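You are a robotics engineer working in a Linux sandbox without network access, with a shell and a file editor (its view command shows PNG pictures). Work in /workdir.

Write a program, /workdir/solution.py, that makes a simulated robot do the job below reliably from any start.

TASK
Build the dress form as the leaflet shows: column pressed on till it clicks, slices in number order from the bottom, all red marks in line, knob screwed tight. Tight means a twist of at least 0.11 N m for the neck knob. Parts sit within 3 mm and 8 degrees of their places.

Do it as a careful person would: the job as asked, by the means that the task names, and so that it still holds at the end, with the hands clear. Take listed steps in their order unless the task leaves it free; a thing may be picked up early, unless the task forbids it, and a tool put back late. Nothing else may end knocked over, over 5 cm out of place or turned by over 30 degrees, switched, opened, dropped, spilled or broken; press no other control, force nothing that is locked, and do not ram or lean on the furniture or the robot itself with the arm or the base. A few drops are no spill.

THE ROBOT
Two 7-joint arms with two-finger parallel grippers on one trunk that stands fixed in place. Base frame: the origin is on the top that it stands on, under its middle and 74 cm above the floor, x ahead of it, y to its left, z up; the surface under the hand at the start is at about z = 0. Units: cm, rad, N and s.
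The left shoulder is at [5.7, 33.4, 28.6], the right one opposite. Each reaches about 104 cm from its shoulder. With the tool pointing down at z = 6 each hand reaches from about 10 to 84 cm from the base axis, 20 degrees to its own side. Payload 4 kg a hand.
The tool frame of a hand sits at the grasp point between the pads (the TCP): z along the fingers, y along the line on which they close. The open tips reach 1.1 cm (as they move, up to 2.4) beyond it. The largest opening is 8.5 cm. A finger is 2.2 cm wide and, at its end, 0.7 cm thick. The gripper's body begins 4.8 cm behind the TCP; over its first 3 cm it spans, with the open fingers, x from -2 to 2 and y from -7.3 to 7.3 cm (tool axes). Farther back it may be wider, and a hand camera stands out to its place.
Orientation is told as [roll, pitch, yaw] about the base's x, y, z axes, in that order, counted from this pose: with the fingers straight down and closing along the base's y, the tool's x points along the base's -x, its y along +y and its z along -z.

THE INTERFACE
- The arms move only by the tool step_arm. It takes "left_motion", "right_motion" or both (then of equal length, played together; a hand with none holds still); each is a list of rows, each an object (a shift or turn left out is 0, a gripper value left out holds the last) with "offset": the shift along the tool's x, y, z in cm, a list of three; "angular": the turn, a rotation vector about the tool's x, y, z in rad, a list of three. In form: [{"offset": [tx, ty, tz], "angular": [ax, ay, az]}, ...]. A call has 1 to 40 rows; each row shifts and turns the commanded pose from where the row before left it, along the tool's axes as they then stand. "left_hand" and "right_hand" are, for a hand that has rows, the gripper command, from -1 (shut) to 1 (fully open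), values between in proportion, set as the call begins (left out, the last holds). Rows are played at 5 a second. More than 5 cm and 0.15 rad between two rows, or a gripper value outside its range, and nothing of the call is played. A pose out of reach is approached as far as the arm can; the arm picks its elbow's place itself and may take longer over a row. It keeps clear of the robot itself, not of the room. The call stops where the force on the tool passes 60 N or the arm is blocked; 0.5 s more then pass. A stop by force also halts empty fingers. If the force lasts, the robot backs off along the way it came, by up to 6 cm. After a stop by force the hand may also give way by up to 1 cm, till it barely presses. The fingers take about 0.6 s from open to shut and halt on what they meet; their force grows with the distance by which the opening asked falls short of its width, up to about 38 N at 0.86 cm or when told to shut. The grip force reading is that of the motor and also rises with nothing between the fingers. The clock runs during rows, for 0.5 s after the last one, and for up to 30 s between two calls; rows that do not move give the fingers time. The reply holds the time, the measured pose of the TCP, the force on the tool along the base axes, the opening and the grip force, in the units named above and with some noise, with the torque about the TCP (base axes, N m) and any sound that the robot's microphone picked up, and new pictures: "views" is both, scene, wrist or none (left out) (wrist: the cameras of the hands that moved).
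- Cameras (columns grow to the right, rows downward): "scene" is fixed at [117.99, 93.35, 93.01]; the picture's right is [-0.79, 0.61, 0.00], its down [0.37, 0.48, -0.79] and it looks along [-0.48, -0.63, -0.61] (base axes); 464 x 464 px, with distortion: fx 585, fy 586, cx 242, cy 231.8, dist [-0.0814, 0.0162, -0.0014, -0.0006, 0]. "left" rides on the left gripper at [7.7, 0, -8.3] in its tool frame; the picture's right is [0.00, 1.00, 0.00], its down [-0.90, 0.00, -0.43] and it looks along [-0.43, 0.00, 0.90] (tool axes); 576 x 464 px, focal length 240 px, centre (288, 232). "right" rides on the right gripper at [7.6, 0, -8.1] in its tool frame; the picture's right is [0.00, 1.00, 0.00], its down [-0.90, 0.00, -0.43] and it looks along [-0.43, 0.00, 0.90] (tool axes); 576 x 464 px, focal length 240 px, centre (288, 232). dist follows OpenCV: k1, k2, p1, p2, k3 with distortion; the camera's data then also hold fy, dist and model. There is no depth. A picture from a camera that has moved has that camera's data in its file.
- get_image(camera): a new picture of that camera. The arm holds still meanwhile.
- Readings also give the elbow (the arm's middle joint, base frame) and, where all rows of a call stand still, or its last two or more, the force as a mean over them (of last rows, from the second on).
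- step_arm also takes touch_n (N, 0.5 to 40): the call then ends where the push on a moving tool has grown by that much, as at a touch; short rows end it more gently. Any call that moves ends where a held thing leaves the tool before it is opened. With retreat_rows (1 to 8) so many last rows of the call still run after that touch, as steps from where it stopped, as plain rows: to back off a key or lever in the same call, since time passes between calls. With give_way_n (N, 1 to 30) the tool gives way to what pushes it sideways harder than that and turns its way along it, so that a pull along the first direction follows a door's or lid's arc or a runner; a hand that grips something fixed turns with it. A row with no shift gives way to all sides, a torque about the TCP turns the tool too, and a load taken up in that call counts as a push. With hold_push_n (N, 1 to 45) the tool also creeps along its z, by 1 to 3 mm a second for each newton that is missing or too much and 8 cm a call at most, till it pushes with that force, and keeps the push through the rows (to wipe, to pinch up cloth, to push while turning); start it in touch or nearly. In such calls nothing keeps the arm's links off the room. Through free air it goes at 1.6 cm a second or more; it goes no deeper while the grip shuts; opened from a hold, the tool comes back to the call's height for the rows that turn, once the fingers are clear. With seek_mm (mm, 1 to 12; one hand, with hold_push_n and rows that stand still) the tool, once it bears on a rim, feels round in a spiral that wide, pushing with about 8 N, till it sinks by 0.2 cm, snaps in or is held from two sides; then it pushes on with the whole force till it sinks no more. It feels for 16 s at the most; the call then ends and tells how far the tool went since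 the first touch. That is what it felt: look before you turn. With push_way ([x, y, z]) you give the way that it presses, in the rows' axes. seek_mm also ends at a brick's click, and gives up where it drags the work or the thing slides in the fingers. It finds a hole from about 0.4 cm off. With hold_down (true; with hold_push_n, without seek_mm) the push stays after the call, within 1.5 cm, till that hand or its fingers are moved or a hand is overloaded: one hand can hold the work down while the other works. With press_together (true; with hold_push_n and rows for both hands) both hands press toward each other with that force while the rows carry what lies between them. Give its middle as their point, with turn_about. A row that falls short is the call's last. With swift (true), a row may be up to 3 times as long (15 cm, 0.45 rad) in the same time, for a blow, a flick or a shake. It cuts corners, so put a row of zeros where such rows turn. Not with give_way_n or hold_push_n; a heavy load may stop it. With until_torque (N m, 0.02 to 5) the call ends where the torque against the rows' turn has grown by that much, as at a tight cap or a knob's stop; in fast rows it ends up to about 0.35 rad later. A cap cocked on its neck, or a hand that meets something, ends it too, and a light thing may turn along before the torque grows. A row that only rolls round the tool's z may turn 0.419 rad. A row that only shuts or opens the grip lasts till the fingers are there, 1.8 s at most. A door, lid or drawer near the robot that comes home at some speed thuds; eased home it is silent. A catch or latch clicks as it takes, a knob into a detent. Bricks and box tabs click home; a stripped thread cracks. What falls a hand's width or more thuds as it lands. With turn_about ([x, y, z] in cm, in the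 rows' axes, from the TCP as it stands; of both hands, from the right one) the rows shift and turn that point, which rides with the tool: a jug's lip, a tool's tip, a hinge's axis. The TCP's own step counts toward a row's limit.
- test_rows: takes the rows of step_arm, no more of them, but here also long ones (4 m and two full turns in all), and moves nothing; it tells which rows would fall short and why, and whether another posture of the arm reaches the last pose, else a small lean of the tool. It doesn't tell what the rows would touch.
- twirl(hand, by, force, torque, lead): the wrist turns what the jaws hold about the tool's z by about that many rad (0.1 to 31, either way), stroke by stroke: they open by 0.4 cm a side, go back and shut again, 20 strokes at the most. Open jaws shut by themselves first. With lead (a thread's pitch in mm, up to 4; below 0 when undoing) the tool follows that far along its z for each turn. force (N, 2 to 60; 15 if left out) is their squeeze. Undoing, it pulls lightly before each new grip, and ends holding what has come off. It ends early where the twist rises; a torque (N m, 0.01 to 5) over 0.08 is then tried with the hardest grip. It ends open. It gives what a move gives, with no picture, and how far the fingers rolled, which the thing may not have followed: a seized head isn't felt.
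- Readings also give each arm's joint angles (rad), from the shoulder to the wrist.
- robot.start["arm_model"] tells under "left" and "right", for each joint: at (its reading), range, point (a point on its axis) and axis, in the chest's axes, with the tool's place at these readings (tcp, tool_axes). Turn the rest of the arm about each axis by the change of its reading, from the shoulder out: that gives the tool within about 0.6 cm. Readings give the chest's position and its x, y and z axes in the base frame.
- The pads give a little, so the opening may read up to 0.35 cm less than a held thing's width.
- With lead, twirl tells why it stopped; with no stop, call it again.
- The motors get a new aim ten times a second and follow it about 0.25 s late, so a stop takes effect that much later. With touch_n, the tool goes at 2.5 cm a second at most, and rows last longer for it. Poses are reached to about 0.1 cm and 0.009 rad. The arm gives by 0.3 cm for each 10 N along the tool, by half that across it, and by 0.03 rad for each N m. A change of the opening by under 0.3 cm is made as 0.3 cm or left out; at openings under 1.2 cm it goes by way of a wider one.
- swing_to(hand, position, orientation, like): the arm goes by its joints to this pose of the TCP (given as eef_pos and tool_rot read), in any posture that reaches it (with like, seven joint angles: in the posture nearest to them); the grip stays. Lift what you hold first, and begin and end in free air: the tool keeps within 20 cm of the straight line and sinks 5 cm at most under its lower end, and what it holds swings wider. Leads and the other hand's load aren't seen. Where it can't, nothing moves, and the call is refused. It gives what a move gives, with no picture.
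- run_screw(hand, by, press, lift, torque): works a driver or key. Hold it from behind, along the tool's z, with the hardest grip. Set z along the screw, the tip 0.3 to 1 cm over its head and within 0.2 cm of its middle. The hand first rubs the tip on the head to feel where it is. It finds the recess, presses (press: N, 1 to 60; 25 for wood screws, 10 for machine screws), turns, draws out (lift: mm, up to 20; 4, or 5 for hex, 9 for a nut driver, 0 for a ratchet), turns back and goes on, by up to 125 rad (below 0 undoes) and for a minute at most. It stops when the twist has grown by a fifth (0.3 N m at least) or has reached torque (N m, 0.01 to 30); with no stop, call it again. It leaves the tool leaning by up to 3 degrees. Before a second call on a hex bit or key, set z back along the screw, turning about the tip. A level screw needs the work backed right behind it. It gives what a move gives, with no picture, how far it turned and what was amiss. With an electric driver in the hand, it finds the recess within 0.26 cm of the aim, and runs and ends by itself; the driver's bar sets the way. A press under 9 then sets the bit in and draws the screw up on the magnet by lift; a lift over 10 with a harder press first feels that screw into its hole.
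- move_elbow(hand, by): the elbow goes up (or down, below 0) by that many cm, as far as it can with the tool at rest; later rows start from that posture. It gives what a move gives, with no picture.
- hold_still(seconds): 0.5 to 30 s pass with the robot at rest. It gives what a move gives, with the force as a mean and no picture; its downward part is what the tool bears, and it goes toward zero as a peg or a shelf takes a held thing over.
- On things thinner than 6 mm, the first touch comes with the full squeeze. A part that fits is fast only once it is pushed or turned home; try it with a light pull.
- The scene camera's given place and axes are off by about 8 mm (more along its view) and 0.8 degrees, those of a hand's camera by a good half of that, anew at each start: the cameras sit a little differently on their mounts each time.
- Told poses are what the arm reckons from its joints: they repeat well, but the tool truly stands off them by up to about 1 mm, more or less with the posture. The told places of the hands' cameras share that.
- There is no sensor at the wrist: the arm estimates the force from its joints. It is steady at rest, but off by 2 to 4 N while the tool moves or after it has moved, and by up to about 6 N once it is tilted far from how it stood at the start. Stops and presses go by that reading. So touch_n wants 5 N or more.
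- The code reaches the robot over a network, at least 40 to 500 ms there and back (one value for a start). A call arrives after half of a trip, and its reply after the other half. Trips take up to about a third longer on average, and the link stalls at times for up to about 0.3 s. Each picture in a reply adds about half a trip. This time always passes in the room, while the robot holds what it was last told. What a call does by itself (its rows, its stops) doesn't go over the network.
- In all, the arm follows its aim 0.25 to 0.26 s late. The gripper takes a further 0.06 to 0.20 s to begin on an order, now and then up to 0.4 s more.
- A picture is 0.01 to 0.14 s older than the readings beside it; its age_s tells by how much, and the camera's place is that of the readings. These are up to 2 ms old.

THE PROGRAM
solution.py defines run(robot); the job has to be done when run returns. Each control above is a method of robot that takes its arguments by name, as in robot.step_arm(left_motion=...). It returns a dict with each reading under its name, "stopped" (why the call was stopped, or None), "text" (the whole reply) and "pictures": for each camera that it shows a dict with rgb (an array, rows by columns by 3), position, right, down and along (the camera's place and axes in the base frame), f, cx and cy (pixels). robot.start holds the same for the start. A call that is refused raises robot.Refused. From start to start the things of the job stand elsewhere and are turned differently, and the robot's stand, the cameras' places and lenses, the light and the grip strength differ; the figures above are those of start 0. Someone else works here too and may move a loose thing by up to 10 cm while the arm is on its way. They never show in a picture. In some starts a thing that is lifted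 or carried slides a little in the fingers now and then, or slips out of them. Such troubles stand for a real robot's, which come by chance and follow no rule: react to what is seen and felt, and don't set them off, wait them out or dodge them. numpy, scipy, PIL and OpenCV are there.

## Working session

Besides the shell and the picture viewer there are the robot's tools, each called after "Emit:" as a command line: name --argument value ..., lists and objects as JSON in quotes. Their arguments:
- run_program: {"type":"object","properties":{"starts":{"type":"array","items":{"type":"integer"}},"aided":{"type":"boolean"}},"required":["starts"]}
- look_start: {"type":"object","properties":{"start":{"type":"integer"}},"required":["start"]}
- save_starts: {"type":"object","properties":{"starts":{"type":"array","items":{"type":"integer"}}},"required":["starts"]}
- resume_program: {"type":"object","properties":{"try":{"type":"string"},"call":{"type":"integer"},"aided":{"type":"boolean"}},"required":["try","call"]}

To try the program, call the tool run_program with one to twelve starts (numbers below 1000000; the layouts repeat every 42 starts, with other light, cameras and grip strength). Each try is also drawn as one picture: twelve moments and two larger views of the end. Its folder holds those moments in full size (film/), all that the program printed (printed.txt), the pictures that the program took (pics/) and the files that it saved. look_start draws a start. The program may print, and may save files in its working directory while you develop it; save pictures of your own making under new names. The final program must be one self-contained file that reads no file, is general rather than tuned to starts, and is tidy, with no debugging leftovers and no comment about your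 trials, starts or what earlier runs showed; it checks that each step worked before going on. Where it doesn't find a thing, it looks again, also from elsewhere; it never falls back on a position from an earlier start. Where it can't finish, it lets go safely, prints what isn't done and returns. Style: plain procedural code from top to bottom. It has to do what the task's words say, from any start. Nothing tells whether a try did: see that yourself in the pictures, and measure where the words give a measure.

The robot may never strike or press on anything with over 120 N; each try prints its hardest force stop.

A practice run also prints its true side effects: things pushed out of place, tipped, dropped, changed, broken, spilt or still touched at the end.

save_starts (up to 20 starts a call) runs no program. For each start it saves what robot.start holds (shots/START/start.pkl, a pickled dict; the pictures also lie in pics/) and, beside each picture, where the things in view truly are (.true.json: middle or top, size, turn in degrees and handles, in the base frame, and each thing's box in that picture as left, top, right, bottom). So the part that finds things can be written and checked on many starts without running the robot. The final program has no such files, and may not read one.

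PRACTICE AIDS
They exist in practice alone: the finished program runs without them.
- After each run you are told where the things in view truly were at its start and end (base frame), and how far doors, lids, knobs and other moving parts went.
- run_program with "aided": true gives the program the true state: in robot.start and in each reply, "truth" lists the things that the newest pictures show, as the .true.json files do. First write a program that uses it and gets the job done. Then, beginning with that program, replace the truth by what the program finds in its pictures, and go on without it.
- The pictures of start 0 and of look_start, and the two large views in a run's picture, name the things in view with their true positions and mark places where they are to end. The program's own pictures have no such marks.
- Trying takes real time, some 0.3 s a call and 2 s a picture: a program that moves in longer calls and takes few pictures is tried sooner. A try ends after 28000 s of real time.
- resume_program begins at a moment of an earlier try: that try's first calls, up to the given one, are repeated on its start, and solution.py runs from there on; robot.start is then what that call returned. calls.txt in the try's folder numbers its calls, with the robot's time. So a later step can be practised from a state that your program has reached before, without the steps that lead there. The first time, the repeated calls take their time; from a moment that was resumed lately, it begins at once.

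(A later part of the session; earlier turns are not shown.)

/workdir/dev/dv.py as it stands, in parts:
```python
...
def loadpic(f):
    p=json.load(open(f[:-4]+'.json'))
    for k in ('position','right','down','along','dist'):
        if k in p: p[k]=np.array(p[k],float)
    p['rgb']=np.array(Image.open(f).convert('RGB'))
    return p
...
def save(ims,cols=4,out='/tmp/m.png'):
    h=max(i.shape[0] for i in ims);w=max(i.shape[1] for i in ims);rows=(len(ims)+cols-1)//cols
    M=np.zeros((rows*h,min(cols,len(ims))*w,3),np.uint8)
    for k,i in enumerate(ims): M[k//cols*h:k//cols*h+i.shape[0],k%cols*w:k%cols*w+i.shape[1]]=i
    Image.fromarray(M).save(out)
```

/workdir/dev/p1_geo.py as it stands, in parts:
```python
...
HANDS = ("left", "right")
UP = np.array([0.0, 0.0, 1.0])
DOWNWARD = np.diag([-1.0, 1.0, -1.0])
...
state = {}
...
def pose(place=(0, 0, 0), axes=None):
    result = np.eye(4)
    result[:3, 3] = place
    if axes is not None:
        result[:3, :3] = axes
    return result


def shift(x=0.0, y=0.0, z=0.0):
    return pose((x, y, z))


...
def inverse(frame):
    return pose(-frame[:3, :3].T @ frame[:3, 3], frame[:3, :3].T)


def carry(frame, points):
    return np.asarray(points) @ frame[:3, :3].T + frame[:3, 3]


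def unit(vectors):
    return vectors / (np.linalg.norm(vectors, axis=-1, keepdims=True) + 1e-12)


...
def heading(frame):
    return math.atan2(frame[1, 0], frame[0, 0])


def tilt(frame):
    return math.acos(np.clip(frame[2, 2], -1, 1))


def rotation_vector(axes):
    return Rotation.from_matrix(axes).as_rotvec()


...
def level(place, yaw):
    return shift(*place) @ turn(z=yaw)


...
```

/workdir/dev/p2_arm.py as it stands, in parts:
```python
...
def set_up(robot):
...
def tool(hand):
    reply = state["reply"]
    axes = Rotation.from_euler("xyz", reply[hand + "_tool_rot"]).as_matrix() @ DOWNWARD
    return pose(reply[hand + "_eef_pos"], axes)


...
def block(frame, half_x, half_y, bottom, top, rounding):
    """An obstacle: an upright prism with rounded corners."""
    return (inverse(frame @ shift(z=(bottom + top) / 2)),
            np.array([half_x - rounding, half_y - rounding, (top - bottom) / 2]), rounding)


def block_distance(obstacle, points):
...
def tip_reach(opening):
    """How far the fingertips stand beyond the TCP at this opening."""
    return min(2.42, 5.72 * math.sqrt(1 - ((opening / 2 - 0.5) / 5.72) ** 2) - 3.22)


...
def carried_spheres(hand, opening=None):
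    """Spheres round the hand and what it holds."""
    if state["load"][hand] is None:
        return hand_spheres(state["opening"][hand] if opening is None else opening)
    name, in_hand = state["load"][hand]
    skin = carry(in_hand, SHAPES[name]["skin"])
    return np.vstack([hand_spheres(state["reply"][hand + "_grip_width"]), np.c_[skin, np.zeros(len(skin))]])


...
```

View /tmp/m.png

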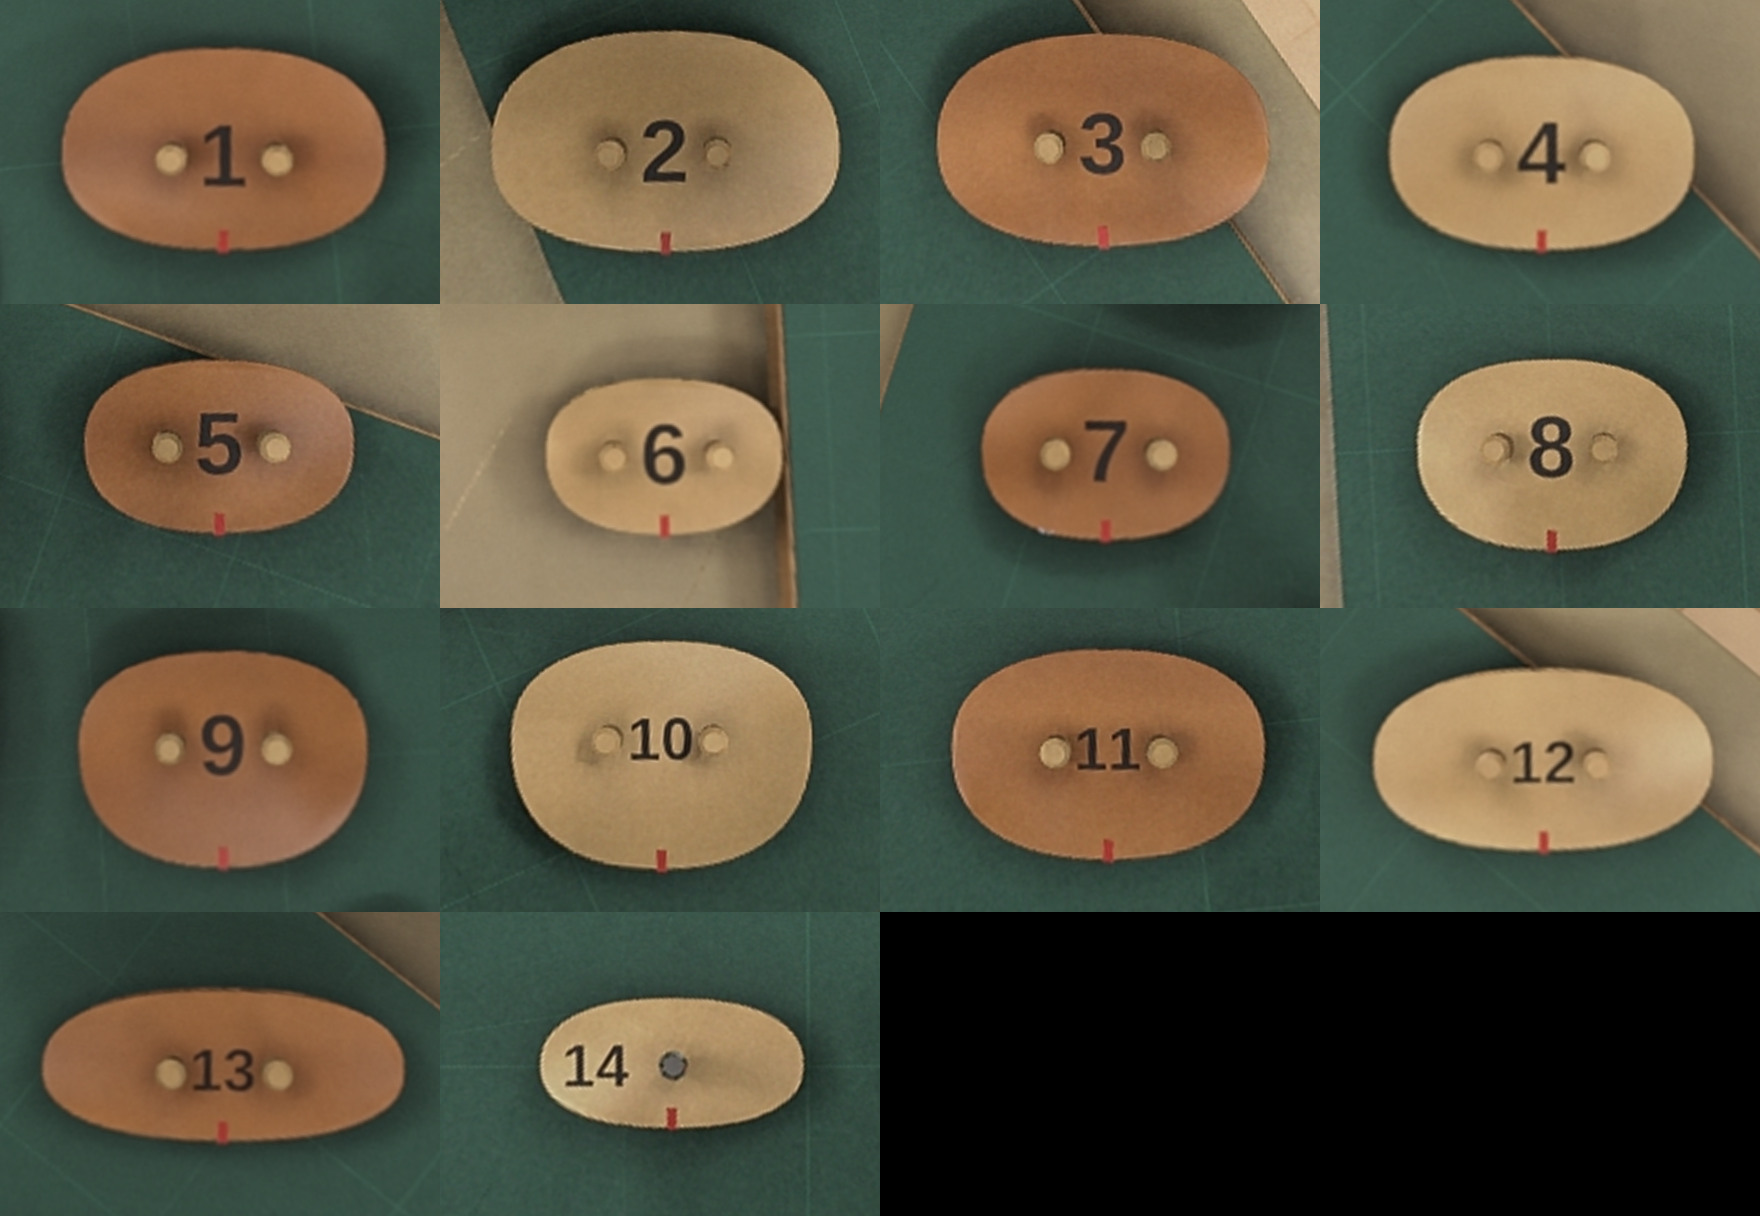

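```bash
cd /workdir/dev && cat > p1b_shapes.py <<'EOF'


# ---------------------------------------------------------------- the parts' shapes
# A part's frame has its origin under its middle, z up its axis and its red mark toward -y.

MAT_HALF, MAT_TOP = (41.0, 15.0), 1.2
SLICE_THICKNESS, PEG_OFFSET, PEG_HEIGHT = 1.2, 1.27, 0.7
SLICE_SIZES = {  # half width, depth in front of the pegs, depth behind them
    1: (4.1, 2.35, 2.75), 2: (4.4, 2.45, 3.05), 3: (4.2, 2.5, 2.9), 4: (3.85, 2.35, 2.45),
    5: (3.4, 2.2, 2.2), 6: (3.0, 2.0, 2.0), 7: (3.15, 2.2, 2.1), 8: (3.4, 2.6, 2.2),
    9: (3.65, 3.05, 2.35), 10: (3.8, 3.3, 2.5), 11: (3.95, 2.75, 2.55), 12: (4.3, 2.25, 2.35),
    13: (4.6, 1.8, 2.0), 14: (3.3, 1.55, 1.65)}
SLICES = [f"slice {number}" for number in SLICE_SIZES]


def oval(half_width, front, back, power=2.0, count=48):
    angle = (np.arange(count) + 0.5) * 2 * math.pi / count
    cos, sin = np.cos(angle), np.sin(angle)
    radius = (np.abs(cos) ** power + np.abs(sin) ** power) ** (-1 / power)
    return np.c_[half_width * radius * cos, np.where(sin < 0, front, back) * radius * sin]


def rectangle(half_x, half_y, count=6):
    share = np.linspace(-1, 1, count, endpoint=False)
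    side = np.r_[np.c_[np.ones(count), share], np.c_[-share, np.ones(count)]]
    return np.r_[side, -side] * (half_x, half_y)


def loft(section, profile, x=0.0, y=0.0, weight=1.0):
    """The edges of a solid whose section is scaled along a profile of (scale, height).

    Each row holds a point, the edge's direction, the normals of its two faces and a weight.
    """
    profile = np.array(profile, float)
    fine = [profile[:1]]
    for low, high in zip(profile, profile[1:]):
        fine.append(np.linspace(low, high, 2 + int(abs(high[1] - low[1]) / 0.35))[1:])
    rings = np.array([np.c_[section * scale + (x, y), np.full(len(section), z)] for scale, z in np.vstack(fine)])
    rise, ahead = np.diff(rings, axis=0), np.roll(rings, -1, axis=1) - rings
    around = ahead + np.roll(ahead, 1, axis=1)
    bands = unit(np.cross(around[:-1] + around[1:], rise))
    cap = np.tile(UP, (1, len(section), 1))
    facets = unit(np.cross(ahead[:-1] + ahead[1:], rise))
    rims = np.concatenate([rings, unit(around), np.r_[-cap, bands], np.r_[bands, cap]], axis=2)
    seams = np.concatenate([rings[:-1] + rise / 2, unit(rise), np.roll(facets, 1, axis=1), facets], axis=2)
    edges = np.r_[rims.reshape(-1, 12), seams.reshape(-1, 12)]
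    return np.c_[edges, np.full(len(edges), weight)]


def lathe(profile, count=40, **where):
    return loft(oval(1, 1, 1, count=count), profile, **where)


def pegs(height):
    profile = [(0.37, height), (0.37, height + PEG_HEIGHT - 0.1), (0.29, height + PEG_HEIGHT)]
    return [lathe(profile, 16, x=side * PEG_OFFSET, weight=0.3) for side in (-1, 1)]


def shape(solids, blocks, height):
    edges = np.vstack(solids)
    return {"edges": edges, "blocks": blocks, "height": height, "skin": edges[::max(1, len(edges) // 60), :3]}


def slice_shape(number, power=2.4):
    half_width, front, back = SLICE_SIZES[number]
    body = loft(oval(half_width, front, back, power, 96), [(1, 0), (1, SLICE_THICKNESS)])
    body[body[:, 2] < 0.01, 12] = 0.3
    deep = max(front, back)
    blocks = [(half_width, deep, 0, SLICE_THICKNESS, 0.9 * deep)]
    if number == 14:
        return shape([body, lathe([(0.3, 1.2), (0.3, 4.3)], 16, weight=0.3)], blocks + [(0.3, 0.3, 0, 4.3, 0.3)], 1.2)
    return shape([body] + pegs(SLICE_THICKNESS), blocks + [(1.65, 0.38, 0, 1.9, 0.38)], SLICE_THICKNESS)


SHAPES = {name: slice_shape(number) for name, number in zip(SLICES, SLICE_SIZES)}
SHAPES["foot"] = shape([lathe([(4.8, 0), (4.8, 0.5), (4.2, 0.9), (3.0, 1.3), (1.5, 1.6)], 64), loft(rectangle(0.8, 0.5), [(1, 1.6), (1, 3.0)])],
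                       [(4.8, 4.8, 0, 1.6, 4.8), (0.8, 0.5, 0, 3.0, 0)], 1.6)
EOF
cat > p3_see.py <<'EOF'


# ---------------------------------------------------------------- pictures and fitting shapes to them

CAMERA_PLACE = (7.68, 0.0, -8.3)
TRIALS = np.random.default_rng(1).normal(size=(1500, 6))


def make_view(picture, hand=None):
    """A picture with its camera's told pose, its colours as lightness and two hues, and the hand in it."""
    rgb = cv2.GaussianBlur(picture["rgb"].astype(np.float32), (0, 0), 0.6)
    red, green, blue = np.log(rgb + 12).transpose(2, 0, 1)
    hues = [cv2.GaussianBlur(hue, (0, 0), 0.7) for hue in (red - green, green - blue)]
    axes = Rotation.from_matrix(np.c_[picture["right"], picture["down"], picture["along"]]).as_matrix()
    view = {"picture": picture, "hand": hand, "told": pose(picture["position"], axes), "rgb": rgb,
            "colour": np.dstack([np.log(rgb.mean(axis=2) + 12)] + hues), "free": np.ones(rgb.shape[:2], np.uint8)}
    if hand:
        view["tool"], view["opening"] = tool(hand), state["reply"][hand + "_grip_width"]
        view["free"] = free_of_hand(view)
    return view


def camera(view):
    return view["told"] @ state["mount"][view["hand"]] if view["hand"] else view["told"]


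def to_pixels(view, seen):
    """Pixels of points given in the camera's frame."""
    picture, depth = view["picture"], np.maximum(seen[..., 2], 0.5)
    x, y = seen[..., 0] / depth, seen[..., 1] / depth
    if "dist" in picture:
        k1, k2, p1, p2, k3 = picture["dist"]
        r2 = np.minimum(x * x + y * y, 2.5)
        gain = 1 + r2 * (k1 + r2 * (k2 + r2 * k3))
        x, y = x * gain + 2 * p1 * x * y + p2 * (r2 + 2 * x * x), y * gain + p1 * (r2 + 2 * y * y) + 2 * p2 * x * y
    return np.stack([picture["f"] * x + picture["cx"] - 0.5,
                     picture.get("fy", picture["f"]) * y + picture["cy"] - 0.5], axis=-1)


def project(view, points):
    return to_pixels(view, carry(inverse(camera(view)), points))


def sample(image, pixels, border=cv2.BORDER_REPLICATE):
    grid = pixels.reshape(len(pixels), -1, 2).astype(np.float32)
    values = cv2.remap(image, grid, None, cv2.INTER_LINEAR, borderMode=border)
    return values.reshape(pixels.shape[:-1] + image.shape[2:])


def is_free(view, pixels):
    return sample(view["free"], pixels, cv2.BORDER_CONSTANT) > 0


def free_of_hand(view):
    """A mask of the pixels in which the camera's own gripper doesn't show."""
    tip, half = tip_reach(view["opening"]), view["opening"] / 2
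    boxes = [((-2.2, 2.2), (-8, 8), (-8.0, -5.3))]
    for side in (-1, 1):
        boxes += [((-1.2, 1.2), (side * (half + 0.05), side * (half + 1.5)), (tip - 4, tip + 0.1)),
                  ((-2.0, 2.0), (side * (half - 0.2), side * (half + 3.3)), (tip - 6.5, tip - 3.7))]
    free = np.zeros(view["rgb"].shape[:2], np.uint8)
    free[3:-3, 3:-3] = 1
    for box in boxes:
        corners = np.array(np.meshgrid(*box)).reshape(3, -1).T
        pixels = project(view, carry(view["tool"], corners)).astype(np.int32)
        cv2.fillConvexPoly(free, cv2.convexHull(pixels), 0)
    return free


def visible_edges(view, name, frame):
    """The shape's outline and creases as this camera sees them: points, normals in the picture, weights."""
    edges = SHAPES[name]["edges"]
    sight = unit(carry(inverse(frame), camera(view)[:3, 3]) - edges[:, :3])
    first, second = np.sum(edges[:, 6:9] * sight, axis=1), np.sum(edges[:, 9:12] * sight, axis=1)
    crease = np.sum(edges[:, 6:9] * edges[:, 9:12], axis=1) < 0.5
    chosen = (first * second < 0) | (crease & (first > 0) & (second > 0))
    edges, sight = edges[chosen], sight[chosen]
    rays = edges[:, None, :3] + sight[:, None] * np.array([0.15, 0.35, 0.6, 1, 1.5, 2.2, 3])[:, None]
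    hidden = np.zeros(len(edges), bool)
    for size in SHAPES[name].get("cores", ()):
        hidden |= (block_distance(block(np.eye(4), *size), rays) < 0).any(axis=1)
    pixels = project(view, carry(frame, edges[:, :3]))
    along = project(view, carry(frame, edges[:, :3] + 0.02 * edges[:, 3:6])) - pixels
    shown = ~hidden & is_free(view, pixels)
    return edges[shown, :3], unit(along[shown])[:, ::-1] * (1, -1), edges[shown, 12]


def edge_profiles(view, pixels, normals, reach):
    """How strong an edge the picture has at half-pixel steps along each normal, from 0 to 1."""
    steps = np.arange(-math.ceil(2 * reach) - 1, math.ceil(2 * reach) + 2) / 2
    line = pixels[:, None] + steps[:, None] * normals[:, None]
    aside = normals[:, None, ::-1] * (1, -1)
    colours = sum(sample(view["colour"], line + by * aside) for by in (-1, 0, 1)) / 3
    change = np.linalg.norm((colours[:, 2:] - colours[:, :-2]) * (1, 1.5, 1), axis=2)
    return steps[1:-1], change


def nudged(frame, by):
    return frame @ pose(by[:3], Rotation.from_rotvec(by[3:]).as_matrix())


def slopes(view, frame, points, normals):
    """How the edges move along their normals with the part's pose and with the camera's."""
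    back = inverse(camera(view)) @ frame
    seen = carry(back, points)
    pixels = to_pixels(view, seen)
    push = np.stack([np.sum((to_pixels(view, seen + 0.01 * axis) - pixels) * normals, axis=1)
                     for axis in np.eye(3)], axis=1) / 0.01
    local = push @ back[:3, :3]
    return pixels, np.c_[local, np.cross(points, local)], -np.c_[push, np.cross(seen, push)]


def nearest_edges(view, pixels, normals, reach):
    """The offset of the likeliest edge along each normal, and how clear it is."""
    steps, change = edge_profiles(view, pixels, normals, reach + 0.5)
    before, middle, after = change[:, :-2], change[:, 1:-1], change[:, 2:]
    worth = np.where((middle >= before) & (middle > after), middle / (middle + 0.06), 0)
    best = np.argmax(worth * np.exp(-(steps[1:-1] / reach) ** 2), axis=1)
    each = np.arange(len(best))
    low, peak, high = before[each, best], middle[each, best], after[each, best]
    offsets = steps[1:-1][best] + 0.25 * np.clip((high - low) / (2 * peak - low - high + 1e-9), -1, 1)
    return offsets, np.where(worth[each, best] > 0, np.clip((peak - 0.012) / 0.04, 0, 1), 0)


def pixels_per_cm(view, frame):
    return view["picture"]["f"] / max(3.0, carry(inverse(camera(view)), frame[:3, 3])[2])


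def rough_fit(name, frame, views, spread):
    """The best of many poses scattered about this one."""
    trials = np.r_[np.zeros((1, 6)), TRIALS * spread]
    score = np.zeros(len(trials))
    for view in views:
        points, normals, weights = visible_edges(view, name, frame)
        if len(points) < 10:
            continue
        pixels, slope, _ = slopes(view, frame, points, normals)
        moves = trials @ slope.T
        steps, change = edge_profiles(view, pixels, normals, min(30, 2.5 * moves.std() + 2))
        worth = ndimage.gaussian_filter1d(change / (change + 0.08), 1 + moves.std() / 3, axis=1)
        index = np.clip(np.rint((moves - steps[0]) * 2), 0, len(steps) - 1).astype(int)
        score += worth[np.arange(len(points)), index] @ weights / weights.sum()
    return nudged(frame, trials[np.argmax(score * (1 - 0.01 * np.r_[0, np.sum(TRIALS ** 2, axis=1)]))])


def adjust(items, views, reaches, mounts=False):
    """Fits the poses of items (name, pose, spread) to the edges in the views, if asked the cameras' mounts too."""
    frames = [frame for _, frame, _ in items]
    first_mount, first_view = 6 * len(items), 6 * len(items) + 12
    spread = np.concatenate([spread for _, _, spread in items]
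                            + [np.repeat([0.5, 0.012], 3) if mounts else np.full(6, 1e-6)] * 2
                            + [np.full(3 * len(views), 0.04 if len(views) > 1 else 1e-6)])
    total = np.zeros(len(spread))
    for reach in reaches:
        groups = []
        for v, view in enumerate(views):
            sway = total[first_view + 3 * v:first_view + 3 * v + 3]
            swayed = dict(view, told=view["told"] @ shift(*sway))
            for k, (name, _, _) in enumerate(items):
                points, normals, weights = visible_edges(swayed, name, frames[k])
                if len(points) < 10:
                    continue
                pixels, by_part, by_camera = slopes(swayed, frames[k], points, normals)
                window = max(1.5, reach * pixels_per_cm(view, frames[k]))
                offsets, clear = nearest_edges(view, pixels, normals, window)
                columns = np.r_[6 * k + np.arange(6), first_mount + 6 * HANDS.index(view["hand"]) + np.arange(6),
                                first_view + 3 * v + np.arange(3)]
                groups.append((columns, np.c_[by_part, by_camera, by_camera[:, :3]], offsets, weights * clear, window))
        step = np.zeros(len(spread))
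        for narrowing in (1.0, 0.6, 0.35):
            normal, pull = np.diag(spread ** -2.0), -total / spread ** 2
            for columns, slope, offsets, weights, window in groups:
                misses = (offsets - slope @ step[columns]) / max(0.5, window * narrowing)
                weighted = slope.T * (weights / (1 + misses ** 2) ** 2)
                normal[np.ix_(columns, columns)] += weighted @ slope
                pull[columns] += weighted @ offsets
            step = np.linalg.solve(normal, pull)
        total += step
        frames = [nudged(frame, step[6 * k:6 * k + 6]) for k, frame in enumerate(frames)]
        if mounts:
            for h, hand in enumerate(HANDS):
                state["mount"][hand] = nudged(state["mount"][hand], step[first_mount + 6 * h:][:6])
    return frames


def agreement(name, frame, views):
    """The share of the shape's visible edges that the pictures show where they should be."""
    met, expected = 0.0, 1e-9
    for view in views:
        points, normals, weights = visible_edges(view, name, frame)
        if len(points) >= 10:
            offsets, clear = nearest_edges(view, project(view, carry(frame, points)), normals, 2.0)
            met += np.sum(weights * clear * np.exp(-(offsets / 0.9) ** 2))
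            expected += weights.sum()
    return met / expected


def fit(name, frame, views, spread):
    """The pose near this one at which the shape suits the views best, and how well it does."""
    spread = np.array(spread, float)
    frame = rough_fit(name, frame, views, spread)
    if spread[:3].max() > 0.25:
        frame = rough_fit(name, frame, views, spread / 3)
    frame = adjust([(name, frame, spread)], views, (0.2, 0.12, 0.08, 0.05))[0]
    return frame, agreement(name, frame, views)
EOF
cat > ld.py <<'EOF'
import pickle,sys,os,glob,time,json
D=os.path.dirname(os.path.abspath('/workdir/dev/x'))
for f in sorted(glob.glob('/workdir/dev/p[0-9]*.py')): exec(compile(open(f).read(),f,'exec'))
from dv import save
np.set_printoptions(precision=3,suppress=True,linewidth=180)
class Fake:
    class Refused(Exception): pass
    def __init__(s,start): s.start=start
def old_view(L,w=8.53):
    h=L['hand']
    if h=='scene': return make_view(L['pic'])
    state['reply']={h+'_eef_pos':L['tool'][:3,3],h+'_tool_rot':Rotation.from_matrix(L['tool'][:3,:3]@DOWNWARD).as_euler('xyz'),h+'_grip_width':w}
    return make_view(L['pic'],h)
def overlay(view,items,centre=None,half=None,size=400,dots=True):
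    if centre is None:
        px=project(view,carry(items[0][1],SHAPES[items[0][0]]['skin'])); centre=(px.min(0)+px.max(0))/2; half=half or max(20,(px.max(0)-px.min(0)).max()*0.62)
    s=size/(2*half)
    M=np.array([[s,0,size/2-s*centre[0]],[0,s,size/2-s*centre[1]]])
    im=cv2.warpAffine(view['picture']['rgb'],M,(size,size),flags=cv2.INTER_CUBIC)
    for name,frame in items:
        if not dots: break
        pts,n,w=visible_edges(view,name,frame)
        if len(pts)==0: continue
        for p in project(view,carry(frame,pts))*s+M[:,2]:
            cv2.circle(im,(int(round(p[0]*16)),int(round(p[1]*16))),16,(0,255,255),-1,cv2.LINE_AA,4)
    return im
def fmt(T): return '%7.2f %7.2f %6.2f yaw %6.1f tilt %4.1f'%(*T[:3,3],math.degrees(heading(T)),math.degrees(tilt(T)))
EOF
cat > t4.py <<'EOF'
exec(open('ld.py').read())
start,LOG=pickle.load(open('../runs/006_start14/log.pkl','rb'))
set_up(Fake(start))
V=[old_view(L) for L in LOG[1:]]
T=[t for t in start['truth'] if t['name']=='form slice']
items=[]
for k,t in enumerate(T):
    a,f,b=SLICE_SIZES[k+1]
    items.append((SLICES[k],level((*t['centre'][:2],t['foot_top_z'][0]),math.radians(t['yaw']))@shift(y=(f-b)/2),np.array([.1,.1,.02,.002,.002,.02])))
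t0=time.time()
fr=adjust(items,V,(0.8,0.6,0.4,0.3,0.2,0.1,0.05,0.05),mounts=True)
print(time.time()-t0)
for h in HANDS: print(state['mount'][h][:3,3],rotation_vector(state['mount'][h][:3,:3]))
ims=[]
for k in range(14):
    print(SLICES[k],(inverse(items[k][1])@fr[k])[:3,3],round(agreement(SLICES[k],fr[k],V[10+2*k:12+2*k]),2),round(agreement(SLICES[k],fr[k],V[:10]),2))
for k in (0,1,9,13):
    for v in V[10+2*k:12+2*k]:
        f,s=fit(SLICES[k],fr[k],[v],[.1,.1,.1,.01,.01,.02]); print(k,(inverse(fr[k])@f)[:3,3],s)
        ims.append(overlay(v,[(SLICES[k],f)],size=460))
save(ims,4)
pickle.dump((state['mount'],fr),open('/tmp/cal14.pkl','wb'))
EOF
python3 t4.py
```

```text
3.0678436756134033
[-0.072  0.011 -0.198] [-0.004  0.001 -0.003]
[-0.015  0.157 -0.001] [-0.001 -0.005 -0.002]
slice 1 [0.056 0.071 0.016] 0.64 0.72
slice 2 [-0.     0.105 -0.016] 0.64 0.82
slice 3 [ 0.019  0.1   -0.05 ] 0.57 0.67
slice 4 [-0.004 -0.01   0.042] 0.69 0.78
slice 5 [-0.044  0.037 -0.024] 0.55 0.64
slice 6 [-0.002 -0.014  0.035] 0.63 0.78
slice 7 [ 0.036 -0.044  0.02 ] 0.4 0.73
slice 8 [ 0.08  -0.045 -0.038] 0.66 0.87
slice 9 [-0.048  0.087  0.004] 0.46 0.7
slice 10 [-0.056  0.018 -0.004] 0.57 0.71
slice 11 [ 0.071 -0.057 -0.005] 0.63 0.72
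slice 12 [-0.069  0.001  0.022] 0.59 0.71
slice 13 [ 0.042 -0.067  0.027] 0.58 0.73
slice 14 [ 0.09  -0.07  -0.015] 0.72 0.76
0 [-0.045 -0.032  0.01 ] 0.8948816247246222
0 [-0.051 -0.004 -0.005] 0.879023235245737
1 [-0.027  0.053 -0.02 ] 0.8337920409172539
1 [ 0.006  0.034 -0.016] 0.8267953840748404
9 [-0.024  0.009 -0.107] 0.8640964463417936
9 [-0.038 -0.063 -0.111] 0.8780668709874027
13 [ 0.036 -0.012  0.042] 0.8962177962623453
13 [0.031 0.009 0.079] 0.8966930602208112
```

View /tmp/m.png

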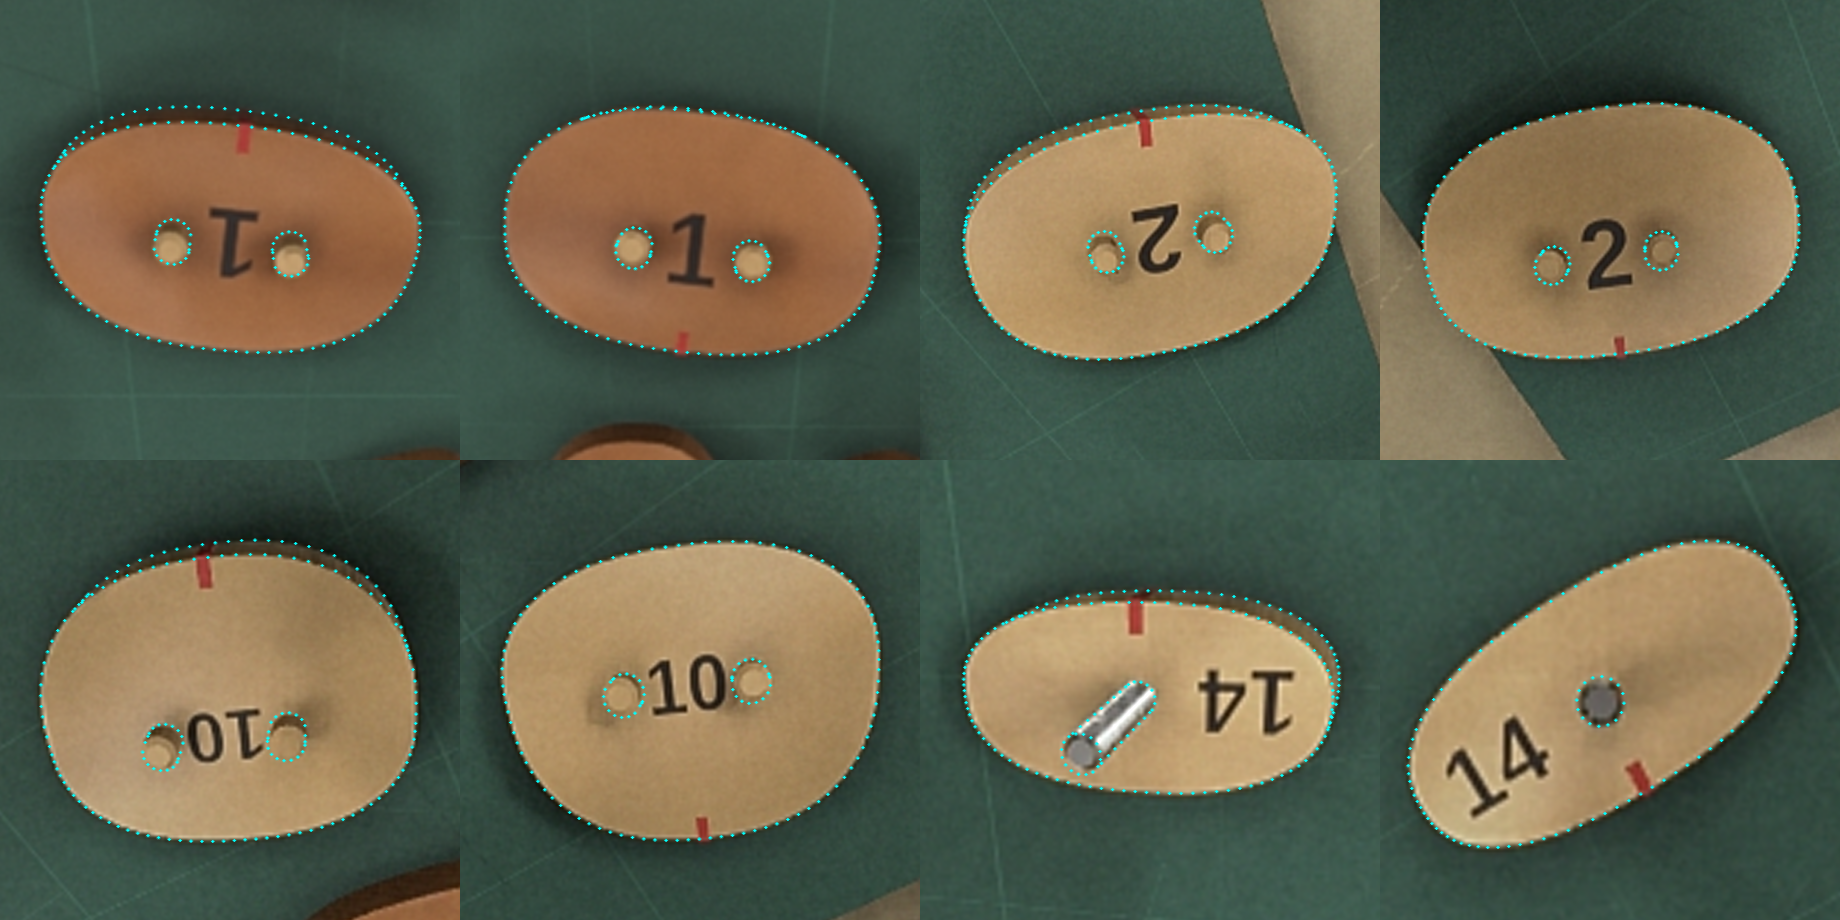

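```bash
cd /workdir/dev; cat > t5.py <<'EOF'
exec(open('ld.py').read())
start,LOG=pickle.load(open('../runs/006_start14/log.pkl','rb'))
set_up(Fake(start))
state['mount'],fr=pickle.load(open('/tmp/cal14.pkl','rb'))
V=[old_view(L) for L in LOG[1:]]
mode=sys.argv[1]
for v in V:
    g=v['rgb'].mean(2)
    if mode=='gamma': v['colour']=v['rgb']/130*np.float32(0.6)
    if mode=='lin': v['colour']=((v['rgb']/130)**2.2*0.35).astype(np.float32)
allr=[]
for k in range(14):
    name=SLICES[k]; full=SHAPES[name]; a,f,b=SLICE_SIZES[k+1]
    e=full['edges']
    SHAPES['body']=dict(full,edges=e[(e[:,12]==1)&(e[:,2]>1.19)])
    out=[]
    for v in V[10+2*k:12+2*k]:
        F,s=fit('body',fr[k],[v],[.1,.1,.1,.002,.002,.02])
        pts,n,w=visible_edges(v,'body',F)
        px,sl,_=slopes(v,F,pts,n); off,cl=nearest_edges(v,px,n,2)
        rad=unit(pts[:,:2]); g=np.sum(sl[:,:2]*rad,1)
        ang=np.arctan2(pts[:,1]/np.where(pts[:,1]<0,f,b),pts[:,0]/a)
        allr+= [(k,x,y) for x,y in zip(ang,off/g)]
        # digit centre
        res=0.02; u,vv=np.meshgrid(np.arange(-3,3,res),np.arange(-1.2,1.2,res))
        im=sample(v['rgb'],project(v,carry(F,np.dstack([u,vv,0*u+1.2]))))[...,0]
        box=(np.abs(u)<0.8) if k<13 else (u<-1)&(u>-2.9)
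        bg=np.median(im[box]); m=box&(im<0.5*(bg+np.percentile(im[box],3)))
        ys=vv[m]; xs=u[m]
        SHAPES['pegs']=dict(full,edges=e[(e[:,2]>1.19)&(np.abs(e[:,0])<1.7)&(np.abs(e[:,1])<0.5)])
        pts,n,w=visible_edges(v,'pegs',F)
        px,sl,_=slopes(v,F,pts,n); off,cl=nearest_edges(v,px,n,2)
        sx=np.sign(pts[:,0]); rad=unit(pts[:,:2]-np.c_[sx*PEG_OFFSET*(k<13),0*sx])
        A=np.c_[sl[:,0],sl[:,1],sl[:,0]*sx,np.sum(sl[:,:2]*rad,1)]*cl[:,None]
        x=np.linalg.lstsq(A,off*cl,rcond=None)[0]
        out.append('%s dz %5.2f dig y %5.2f h %.2f x %5.2f peg %s'%(v['hand'][0],(inverse(fr[k])@F)[2,3],(ys.min()+ys.max())/2,np.ptp(ys),(xs.min()+xs.max())/2,x.round(2)))
    print(k+1,' | '.join(out))
allr=np.array(allr)
q=np.abs(np.arctan(np.tan(allr[:,1])))
print([round(np.median(allr[(q>i*math.pi/16)&(q<(i+1)*math.pi/16),2]),3) for i in range(8)])
EOF
python3 t5.py gamma; python3 t5.py log | cut -c1-12,60-85
```

```text
1 l dz -0.07 dig y  0.07 h 1.50 x  0.02 peg [ 0.01  0.03  0.02 -0.04] | l dz -0.10 dig y  0.03 h 1.50 x  0.02 peg [ 0.    0.03  0.04 -0.04]
2 r dz -0.05 dig y  0.08 h 1.52 x -0.02 peg [-0.01  0.03  0.01 -0.04] | r dz -0.05 dig y  0.04 h 1.52 x -0.01 peg [ 0.01  0.03  0.   -0.04]
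3 r dz -0.16 dig y  0.12 h 1.52 x -0.03 peg [-0.    0.06  0.03 -0.03] | r dz -0.17 dig y  0.10 h 1.52 x -0.02 peg [ 0.    0.06  0.03 -0.04]
4 l dz -0.04 dig y  0.10 h 1.48 x  0.00 peg [ 0.01  0.03  0.02 -0.06] | l dz -0.01 dig y  0.04 h 1.48 x  0.00 peg [ 0.01  0.06  0.   -0.04]
5 r dz -0.14 dig y  0.08 h 1.52 x  0.03 peg [-0.    0.05  0.04 -0.03] | r dz -0.17 dig y  0.06 h 1.52 x  0.01 peg [ 0.01  0.02  0.06 -0.04]
6 l dz -0.15 dig y  0.07 h 1.50 x  0.01 peg [ 0.01  0.03  0.04 -0.05] | l dz -0.20 dig y  0.05 h 1.50 x  0.00 peg [-0.03  0.05 -0.02 -0.03]
7 l dz -0.11 dig y  0.06 h 1.52 x -0.01 peg [-0.    0.03  0.03 -0.02] | l dz -0.10 dig y  0.03 h 1.50 x -0.01 peg [ 0.01  0.02  0.03 -0.04]
8 r dz -0.09 dig y  0.02 h 1.52 x  0.00 peg [-0.    0.02  0.02 -0.02] | r dz -0.05 dig y -0.01 h 1.50 x -0.03 peg [ 0.    0.01  0.02 -0.02]
9 l dz -0.05 dig y  0.03 h 1.50 x -0.01 peg [ 0.   -0.01  0.02 -0.03] | l dz -0.01 dig y -0.01 h 1.50 x -0.01 peg [ 0.   -0.02  0.02 -0.05]
10 r dz -0.20 dig y  0.03 h 1.02 x  0.03 peg [ 0.01  0.03  0.02 -0.01] | r dz -0.17 dig y  0.02 h 1.04 x  0.01 peg [ 0.02  0.03  0.01 -0.03]
11 r dz -0.09 dig y  0.05 h 1.02 x  0.01 peg [-0.01  0.02  0.03 -0.04] | r dz -0.12 dig y  0.03 h 1.02 x  0.00 peg [-0.01  0.02  0.04 -0.03]
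12 l dz -0.13 dig y  0.04 h 1.04 x  0.03 peg [ 0.01 -0.    0.01 -0.04] | l dz -0.11 dig y -0.01 h 1.06 x  0.02 peg [-0.02  0.04 -0.02 -0.04]
13 l dz -0.08 dig y  0.03 h 1.06 x  0.00 peg [-0.02 -0.01  0.03 -0.03] | l dz -0.12 dig y -0.01 h 1.06 x  0.00 peg [ 0.02 -0.    0.04 -0.05]
14 r dz -0.01 dig y -0.01 h 2.38 x -1.98 peg [-0.01 -0.03  0.04 -0.04] | r dz  0.01 dig y -0.01 h 2.38 x -1.99 peg [-0.01 -0.02 -0.   -0.02]
[np.float64(0.007), np.float64(0.002), np.float64(-0.003), np.float64(-0.009), np.float64(-0.011), np.float64(-0.006), np.float64(-0.001), np.float64(0.006)]
1 l dz  0.02.02 -0.03] | l dz  0.00 di
2 r dz -0.02.02 -0.05] | r dz -0.01 di
3 r dz -0.04.03 -0.03] | r dz -0.11 di
4 l dz  0.01.02 -0.06] | l dz  0.05 di
5 r dz -0.10.03 -0.02] | r dz -0.10 di
6 l dz -0.11.04 -0.05] | l dz -0.13 di
7 l dz  0.01.02 -0.02] | l dz  0.03 di
8 r dz -0.02.02 -0.03] | r dz  0.01 di
9 l dz  0.05.02 -0.03] | l dz  0.08 di
10 r dz -0.10.01 -0.01] | r dz -0.11 d
11 r dz -0.00.03 -0.04] | r dz -0.06 d
12 l dz -0.00.   -0.04] | l dz -0.04 d
13 l dz  0.00.03 -0.03] | l dz -0.01 d
14 r dz  0.00.03 -0.03] | r dz  0.08 d
[np.float64(p.float64(-0.006), np.floa
```

```bash
cd /workdir/dev; python3 - <<'EOF'
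s=open('p3_see.py').read()
s=s.replace('''    red, green, blue = np.log(rgb + 12).transpose(2, 0, 1)
    hues = [cv2.GaussianBlur(hue, (0, 0), 0.7) for hue in (red - green, green - blue)]
''','''    red, green, blue = rgb.transpose(2, 0, 1)
    hues = [cv2.GaussianBlur(hue, (0, 0), 0.7) for hue in (1.5 * (red - green), green - blue)]
''').replace('''np.dstack([np.log(rgb.mean(axis=2) + 12)] + hues), "free": np.ones(rgb.shape[:2], np.uint8)}''','''np.dstack([rgb.mean(axis=2)] + hues), "free": np.ones(rgb.shape[:2], np.uint8),
            "glow": cv2.GaussianBlur(rgb.mean(axis=2), (0, 0), 3) + 15}''')
s=s.replace('''    """How strong an edge the picture has at half-pixel steps along each normal, from 0 to 1."""''','''    """The change of colour at half-pixel steps along each normal, and the brightness there."""''')
s=s.replace('''    change = np.linalg.norm((colours[:, 2:] - colours[:, :-2]) * (1, 1.5, 1), axis=2)
    return steps[1:-1], change
''','''    change = np.linalg.norm(colours[:, 2:] - colours[:, :-2], axis=2)
    return steps[1:-1], change, sample(view["glow"], line[:, 1:-1])
''')
s=s.replace('''    steps, change = edge_profiles(view, pixels, normals, reach + 0.5)
    before, middle, after = change[:, :-2], change[:, 1:-1], change[:, 2:]
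    worth = np.where((middle >= before) & (middle > after), middle / (middle + 0.06), 0)
''','''    steps, change, glow = edge_profiles(view, pixels, normals, reach + 0.5)
    before, middle, after = change[:, :-2], change[:, 1:-1], change[:, 2:]
    strength = np.where((middle >= before) & (middle > after), middle / glow[:, 1:-1], 0)
    worth = strength / (strength + 0.08)
''').replace('''np.where(worth[each, best] > 0, np.clip((peak - 0.012) / 0.04, 0, 1), 0)''','''np.clip((strength[each, best] - 0.015) / 0.04, 0, 1)''')
s=s.replace('''        steps, change = edge_profiles(view, pixels, normals, min(30, 2.5 * moves.std() + 2))
        worth = ndimage.gaussian_filter1d(change / (change + 0.08),''','''        steps, change, glow = edge_profiles(view, pixels, normals, min(30, 2.5 * moves.std() + 2))
        worth = ndimage.gaussian_filter1d(change / (change + 0.1 * glow),''')
open('p3_see.py','w').write(s)
s=open('p1b_shapes.py').read()
s=s.replace("1.2, 1.27, 0.7","1.2, 1.3, 0.7").replace("[(0.37, height), (0.37, height + PEG_HEIGHT - 0.1), (0.29, height + PEG_HEIGHT)]","[(0.35, height), (0.35, height + PEG_HEIGHT - 0.1), (0.27, height + PEG_HEIGHT)]")
open('p1b_shapes.py','w').write(s)
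EOF
cat > shapefit.py <<'EOF'
def shapefit(V,items,iters=4):
    # items: (number, frame, prior6, list of view idx)
    nI=len(items); fr=[i[1] for i in items]
    sz={k:np.array(v,float) for k,v in SLICE_SIZES.items()}; power=2.35
    TR={1:(8.2,5.1),2:(8.8,5.5),3:(8.4,5.4),4:(7.7,4.8),5:(6.8,4.4),6:(6,4),7:(6.3,4.3),8:(6.8,4.8),9:(7.3,5.4),10:(7.6,5.8),11:(7.9,5.3),12:(8.6,4.6),13:(9.2,3.8),14:(6.6,3.2)}
    oM=6*nI;oV=oM+12;oS=oV+6*len(V);oG=oS+42;N=oG+6
    tot=np.zeros(N)
    sp=np.concatenate([i[2] for i in items]+[np.repeat([.5,.012],3)]*2+[np.repeat([.04,.001],3)]*len(V)+[np.full(42,.2),[.3,.5,.5,.05,.05,.05]])
    for it in range(iters):
        for k in sz: SLICE_SIZES[k]=tuple(sz[k]); SHAPES[SLICES[k-1]]=slice_shape(k,power)
        H=np.diag(sp**-2.);g=-tot/sp**2; rs=[]
        for k in sz:
            for vec,val in (([2,0,0],TR[k][0]),([0,1,1],TR[k][1])):
                c=oS+3*(k-1)+np.arange(3);vec=np.array(vec,float)
                H[np.ix_(c,c)]+=np.outer(vec,vec)/.03**2; g[c]+=vec*(val-vec@sz[k])/.03**2
        for j,(k,_,_,vi) in enumerate(items):
            for v in vi:
                view=dict(V[v],told=nudged(V[v]['told'],tot[oV+6*v:][:6])); h=HANDS.index(view['hand'])
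                pts,n,w=visible_edges(view,SLICES[k-1],fr[j])
                if len(pts)<10: continue
                px,sl,sc=slopes(view,fr[j],pts,n); off,cl=nearest_edges(view,px,n,2)
                peg=(np.abs(pts[:,0])<1.7)&(np.abs(pts[:,1])<.5); body=~peg
                a,f,b=sz[k]; d=np.where(pts[:,1]<0,f,b)
                u,vv=np.abs(pts[:,0]/a)+1e-6,np.abs(pts[:,1]/d)+1e-6
                radial=np.sum(sl[:,:2]*pts[:,:2],1)
                dn=-(u**power*np.log(u)+vv**power*np.log(vv))/power
                sx=np.sign(pts[:,0])*(k<14); rad=unit(pts[:,:2]-np.c_[sx*PEG_OFFSET,0*sx])
                top=body&(pts[:,2]>1.19)
                A=np.c_[sl,sc,sc,sl[:,0]*pts[:,0]/a*body,sl[:,1]*pts[:,1]/f*body*(pts[:,1]<0),sl[:,1]*pts[:,1]/b*body*(pts[:,1]>0),
                        radial*dn*body,np.sign(radial)*top,sl[:,0]*sx*peg,np.sum(sl[:,:2]*rad,1)*peg,sl[:,2]*(pts[:,2]<.01)]
                c=np.r_[6*j+np.arange(6),oM+6*h+np.arange(6),oV+6*v+np.arange(6),oS+3*(k-1)+np.arange(3),oG,oG+1+h,oG+3,oG+4,oG+5]
                r=off-A[:,-4:]@tot[c[-4:]]
                W=w*cl/(1+(r/.5)**2)**2*4
                H[np.ix_(c,c)]+=(A.T*W)@A; g[c]+=(A.T*W)@r; rs+=list(r[top])
        st=np.linalg.solve(H,g); tot+=st
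        fr=[nudged(f,st[6*j:][:6]) for j,f in enumerate(fr)]
        for h,hand in enumerate(HANDS): state['mount'][hand]=nudged(state['mount'][hand],st[oM+6*h:][:6])
        for k in sz: sz[k]=sz[k]+st[oS+3*(k-1):][:3]
        power+=st[oG]
    print('power',power,'bias,pegoff,pegr,bottom',tot[oG+1:],'mad',np.median(np.abs(rs)))
    print({k:tuple(float(round(x,2)) for x in v) for k,v in sz.items()})
    print('view sway',tot[oV:oS].reshape(-1,6).std(0))
    return fr
EOF
cat > t6.py <<'EOF'
exec(open('ld.py').read()); exec(open('shapefit.py').read())
start,LOG=pickle.load(open('../runs/006_start14/log.pkl','rb'))
set_up(Fake(start))
state['mount'],fr=pickle.load(open('/tmp/cal14.pkl','rb'))
V=[old_view(L) for L in LOG[1:]]
fr=adjust([(SLICES[k],fr[k],np.array([.1,.1,.01,.002,.002,.02])) for k in range(14)],V,(0.1,0.05),mounts=True)
items=[(k+1,level((*fr[k][:2,3],1.2*(k!=5)),heading(fr[k])),np.array([.2,.2,.02,.002,.002,.02]),[v for v in range(len(V)) if pixels_per_cm(V[v],fr[k])>7 and v!=0]) for k in range(14)]
fr=shapefit(V,items,7)
for h in HANDS: print(state['mount'][h][:3,3],rotation_vector(state['mount'][h][:3,:3]))
pickle.dump((state['mount'],fr),open('/tmp/cal14b.pkl','wb'))
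EOF
python3 t6.py
```

```text
power 2.3497491015777134 bias,pegoff,pegr,bottom [ 0.098 -0.024 -0.005 -0.009  0.065] mad 0.07436035224110077
{1: (4.08, 2.39, 2.69), 2: (4.38, 2.53, 3.0), 3: (4.18, 2.58, 2.73), 4: (3.84, 2.44, 2.39), 5: (3.39, 2.23, 2.09), 6: (2.98, 2.04, 1.88), 7: (3.14, 2.25, 2.04), 8: (3.38, 2.59, 2.18), 9: (3.63, 3.08, 2.34), 10: (3.78, 3.28, 2.45), 11: (3.93, 2.79, 2.48), 12: (4.28, 2.25, 2.29), 13: (4.58, 1.79, 2.0), 14: (3.28, 1.54, 1.69)}
view sway [0.035 0.036 0.026 0.001 0.001 0.   ]
[-0.068 -0.    -0.191] [-0.005  0.    -0.003]
[-0.017  0.148  0.019] [-0.001 -0.005 -0.002]
```

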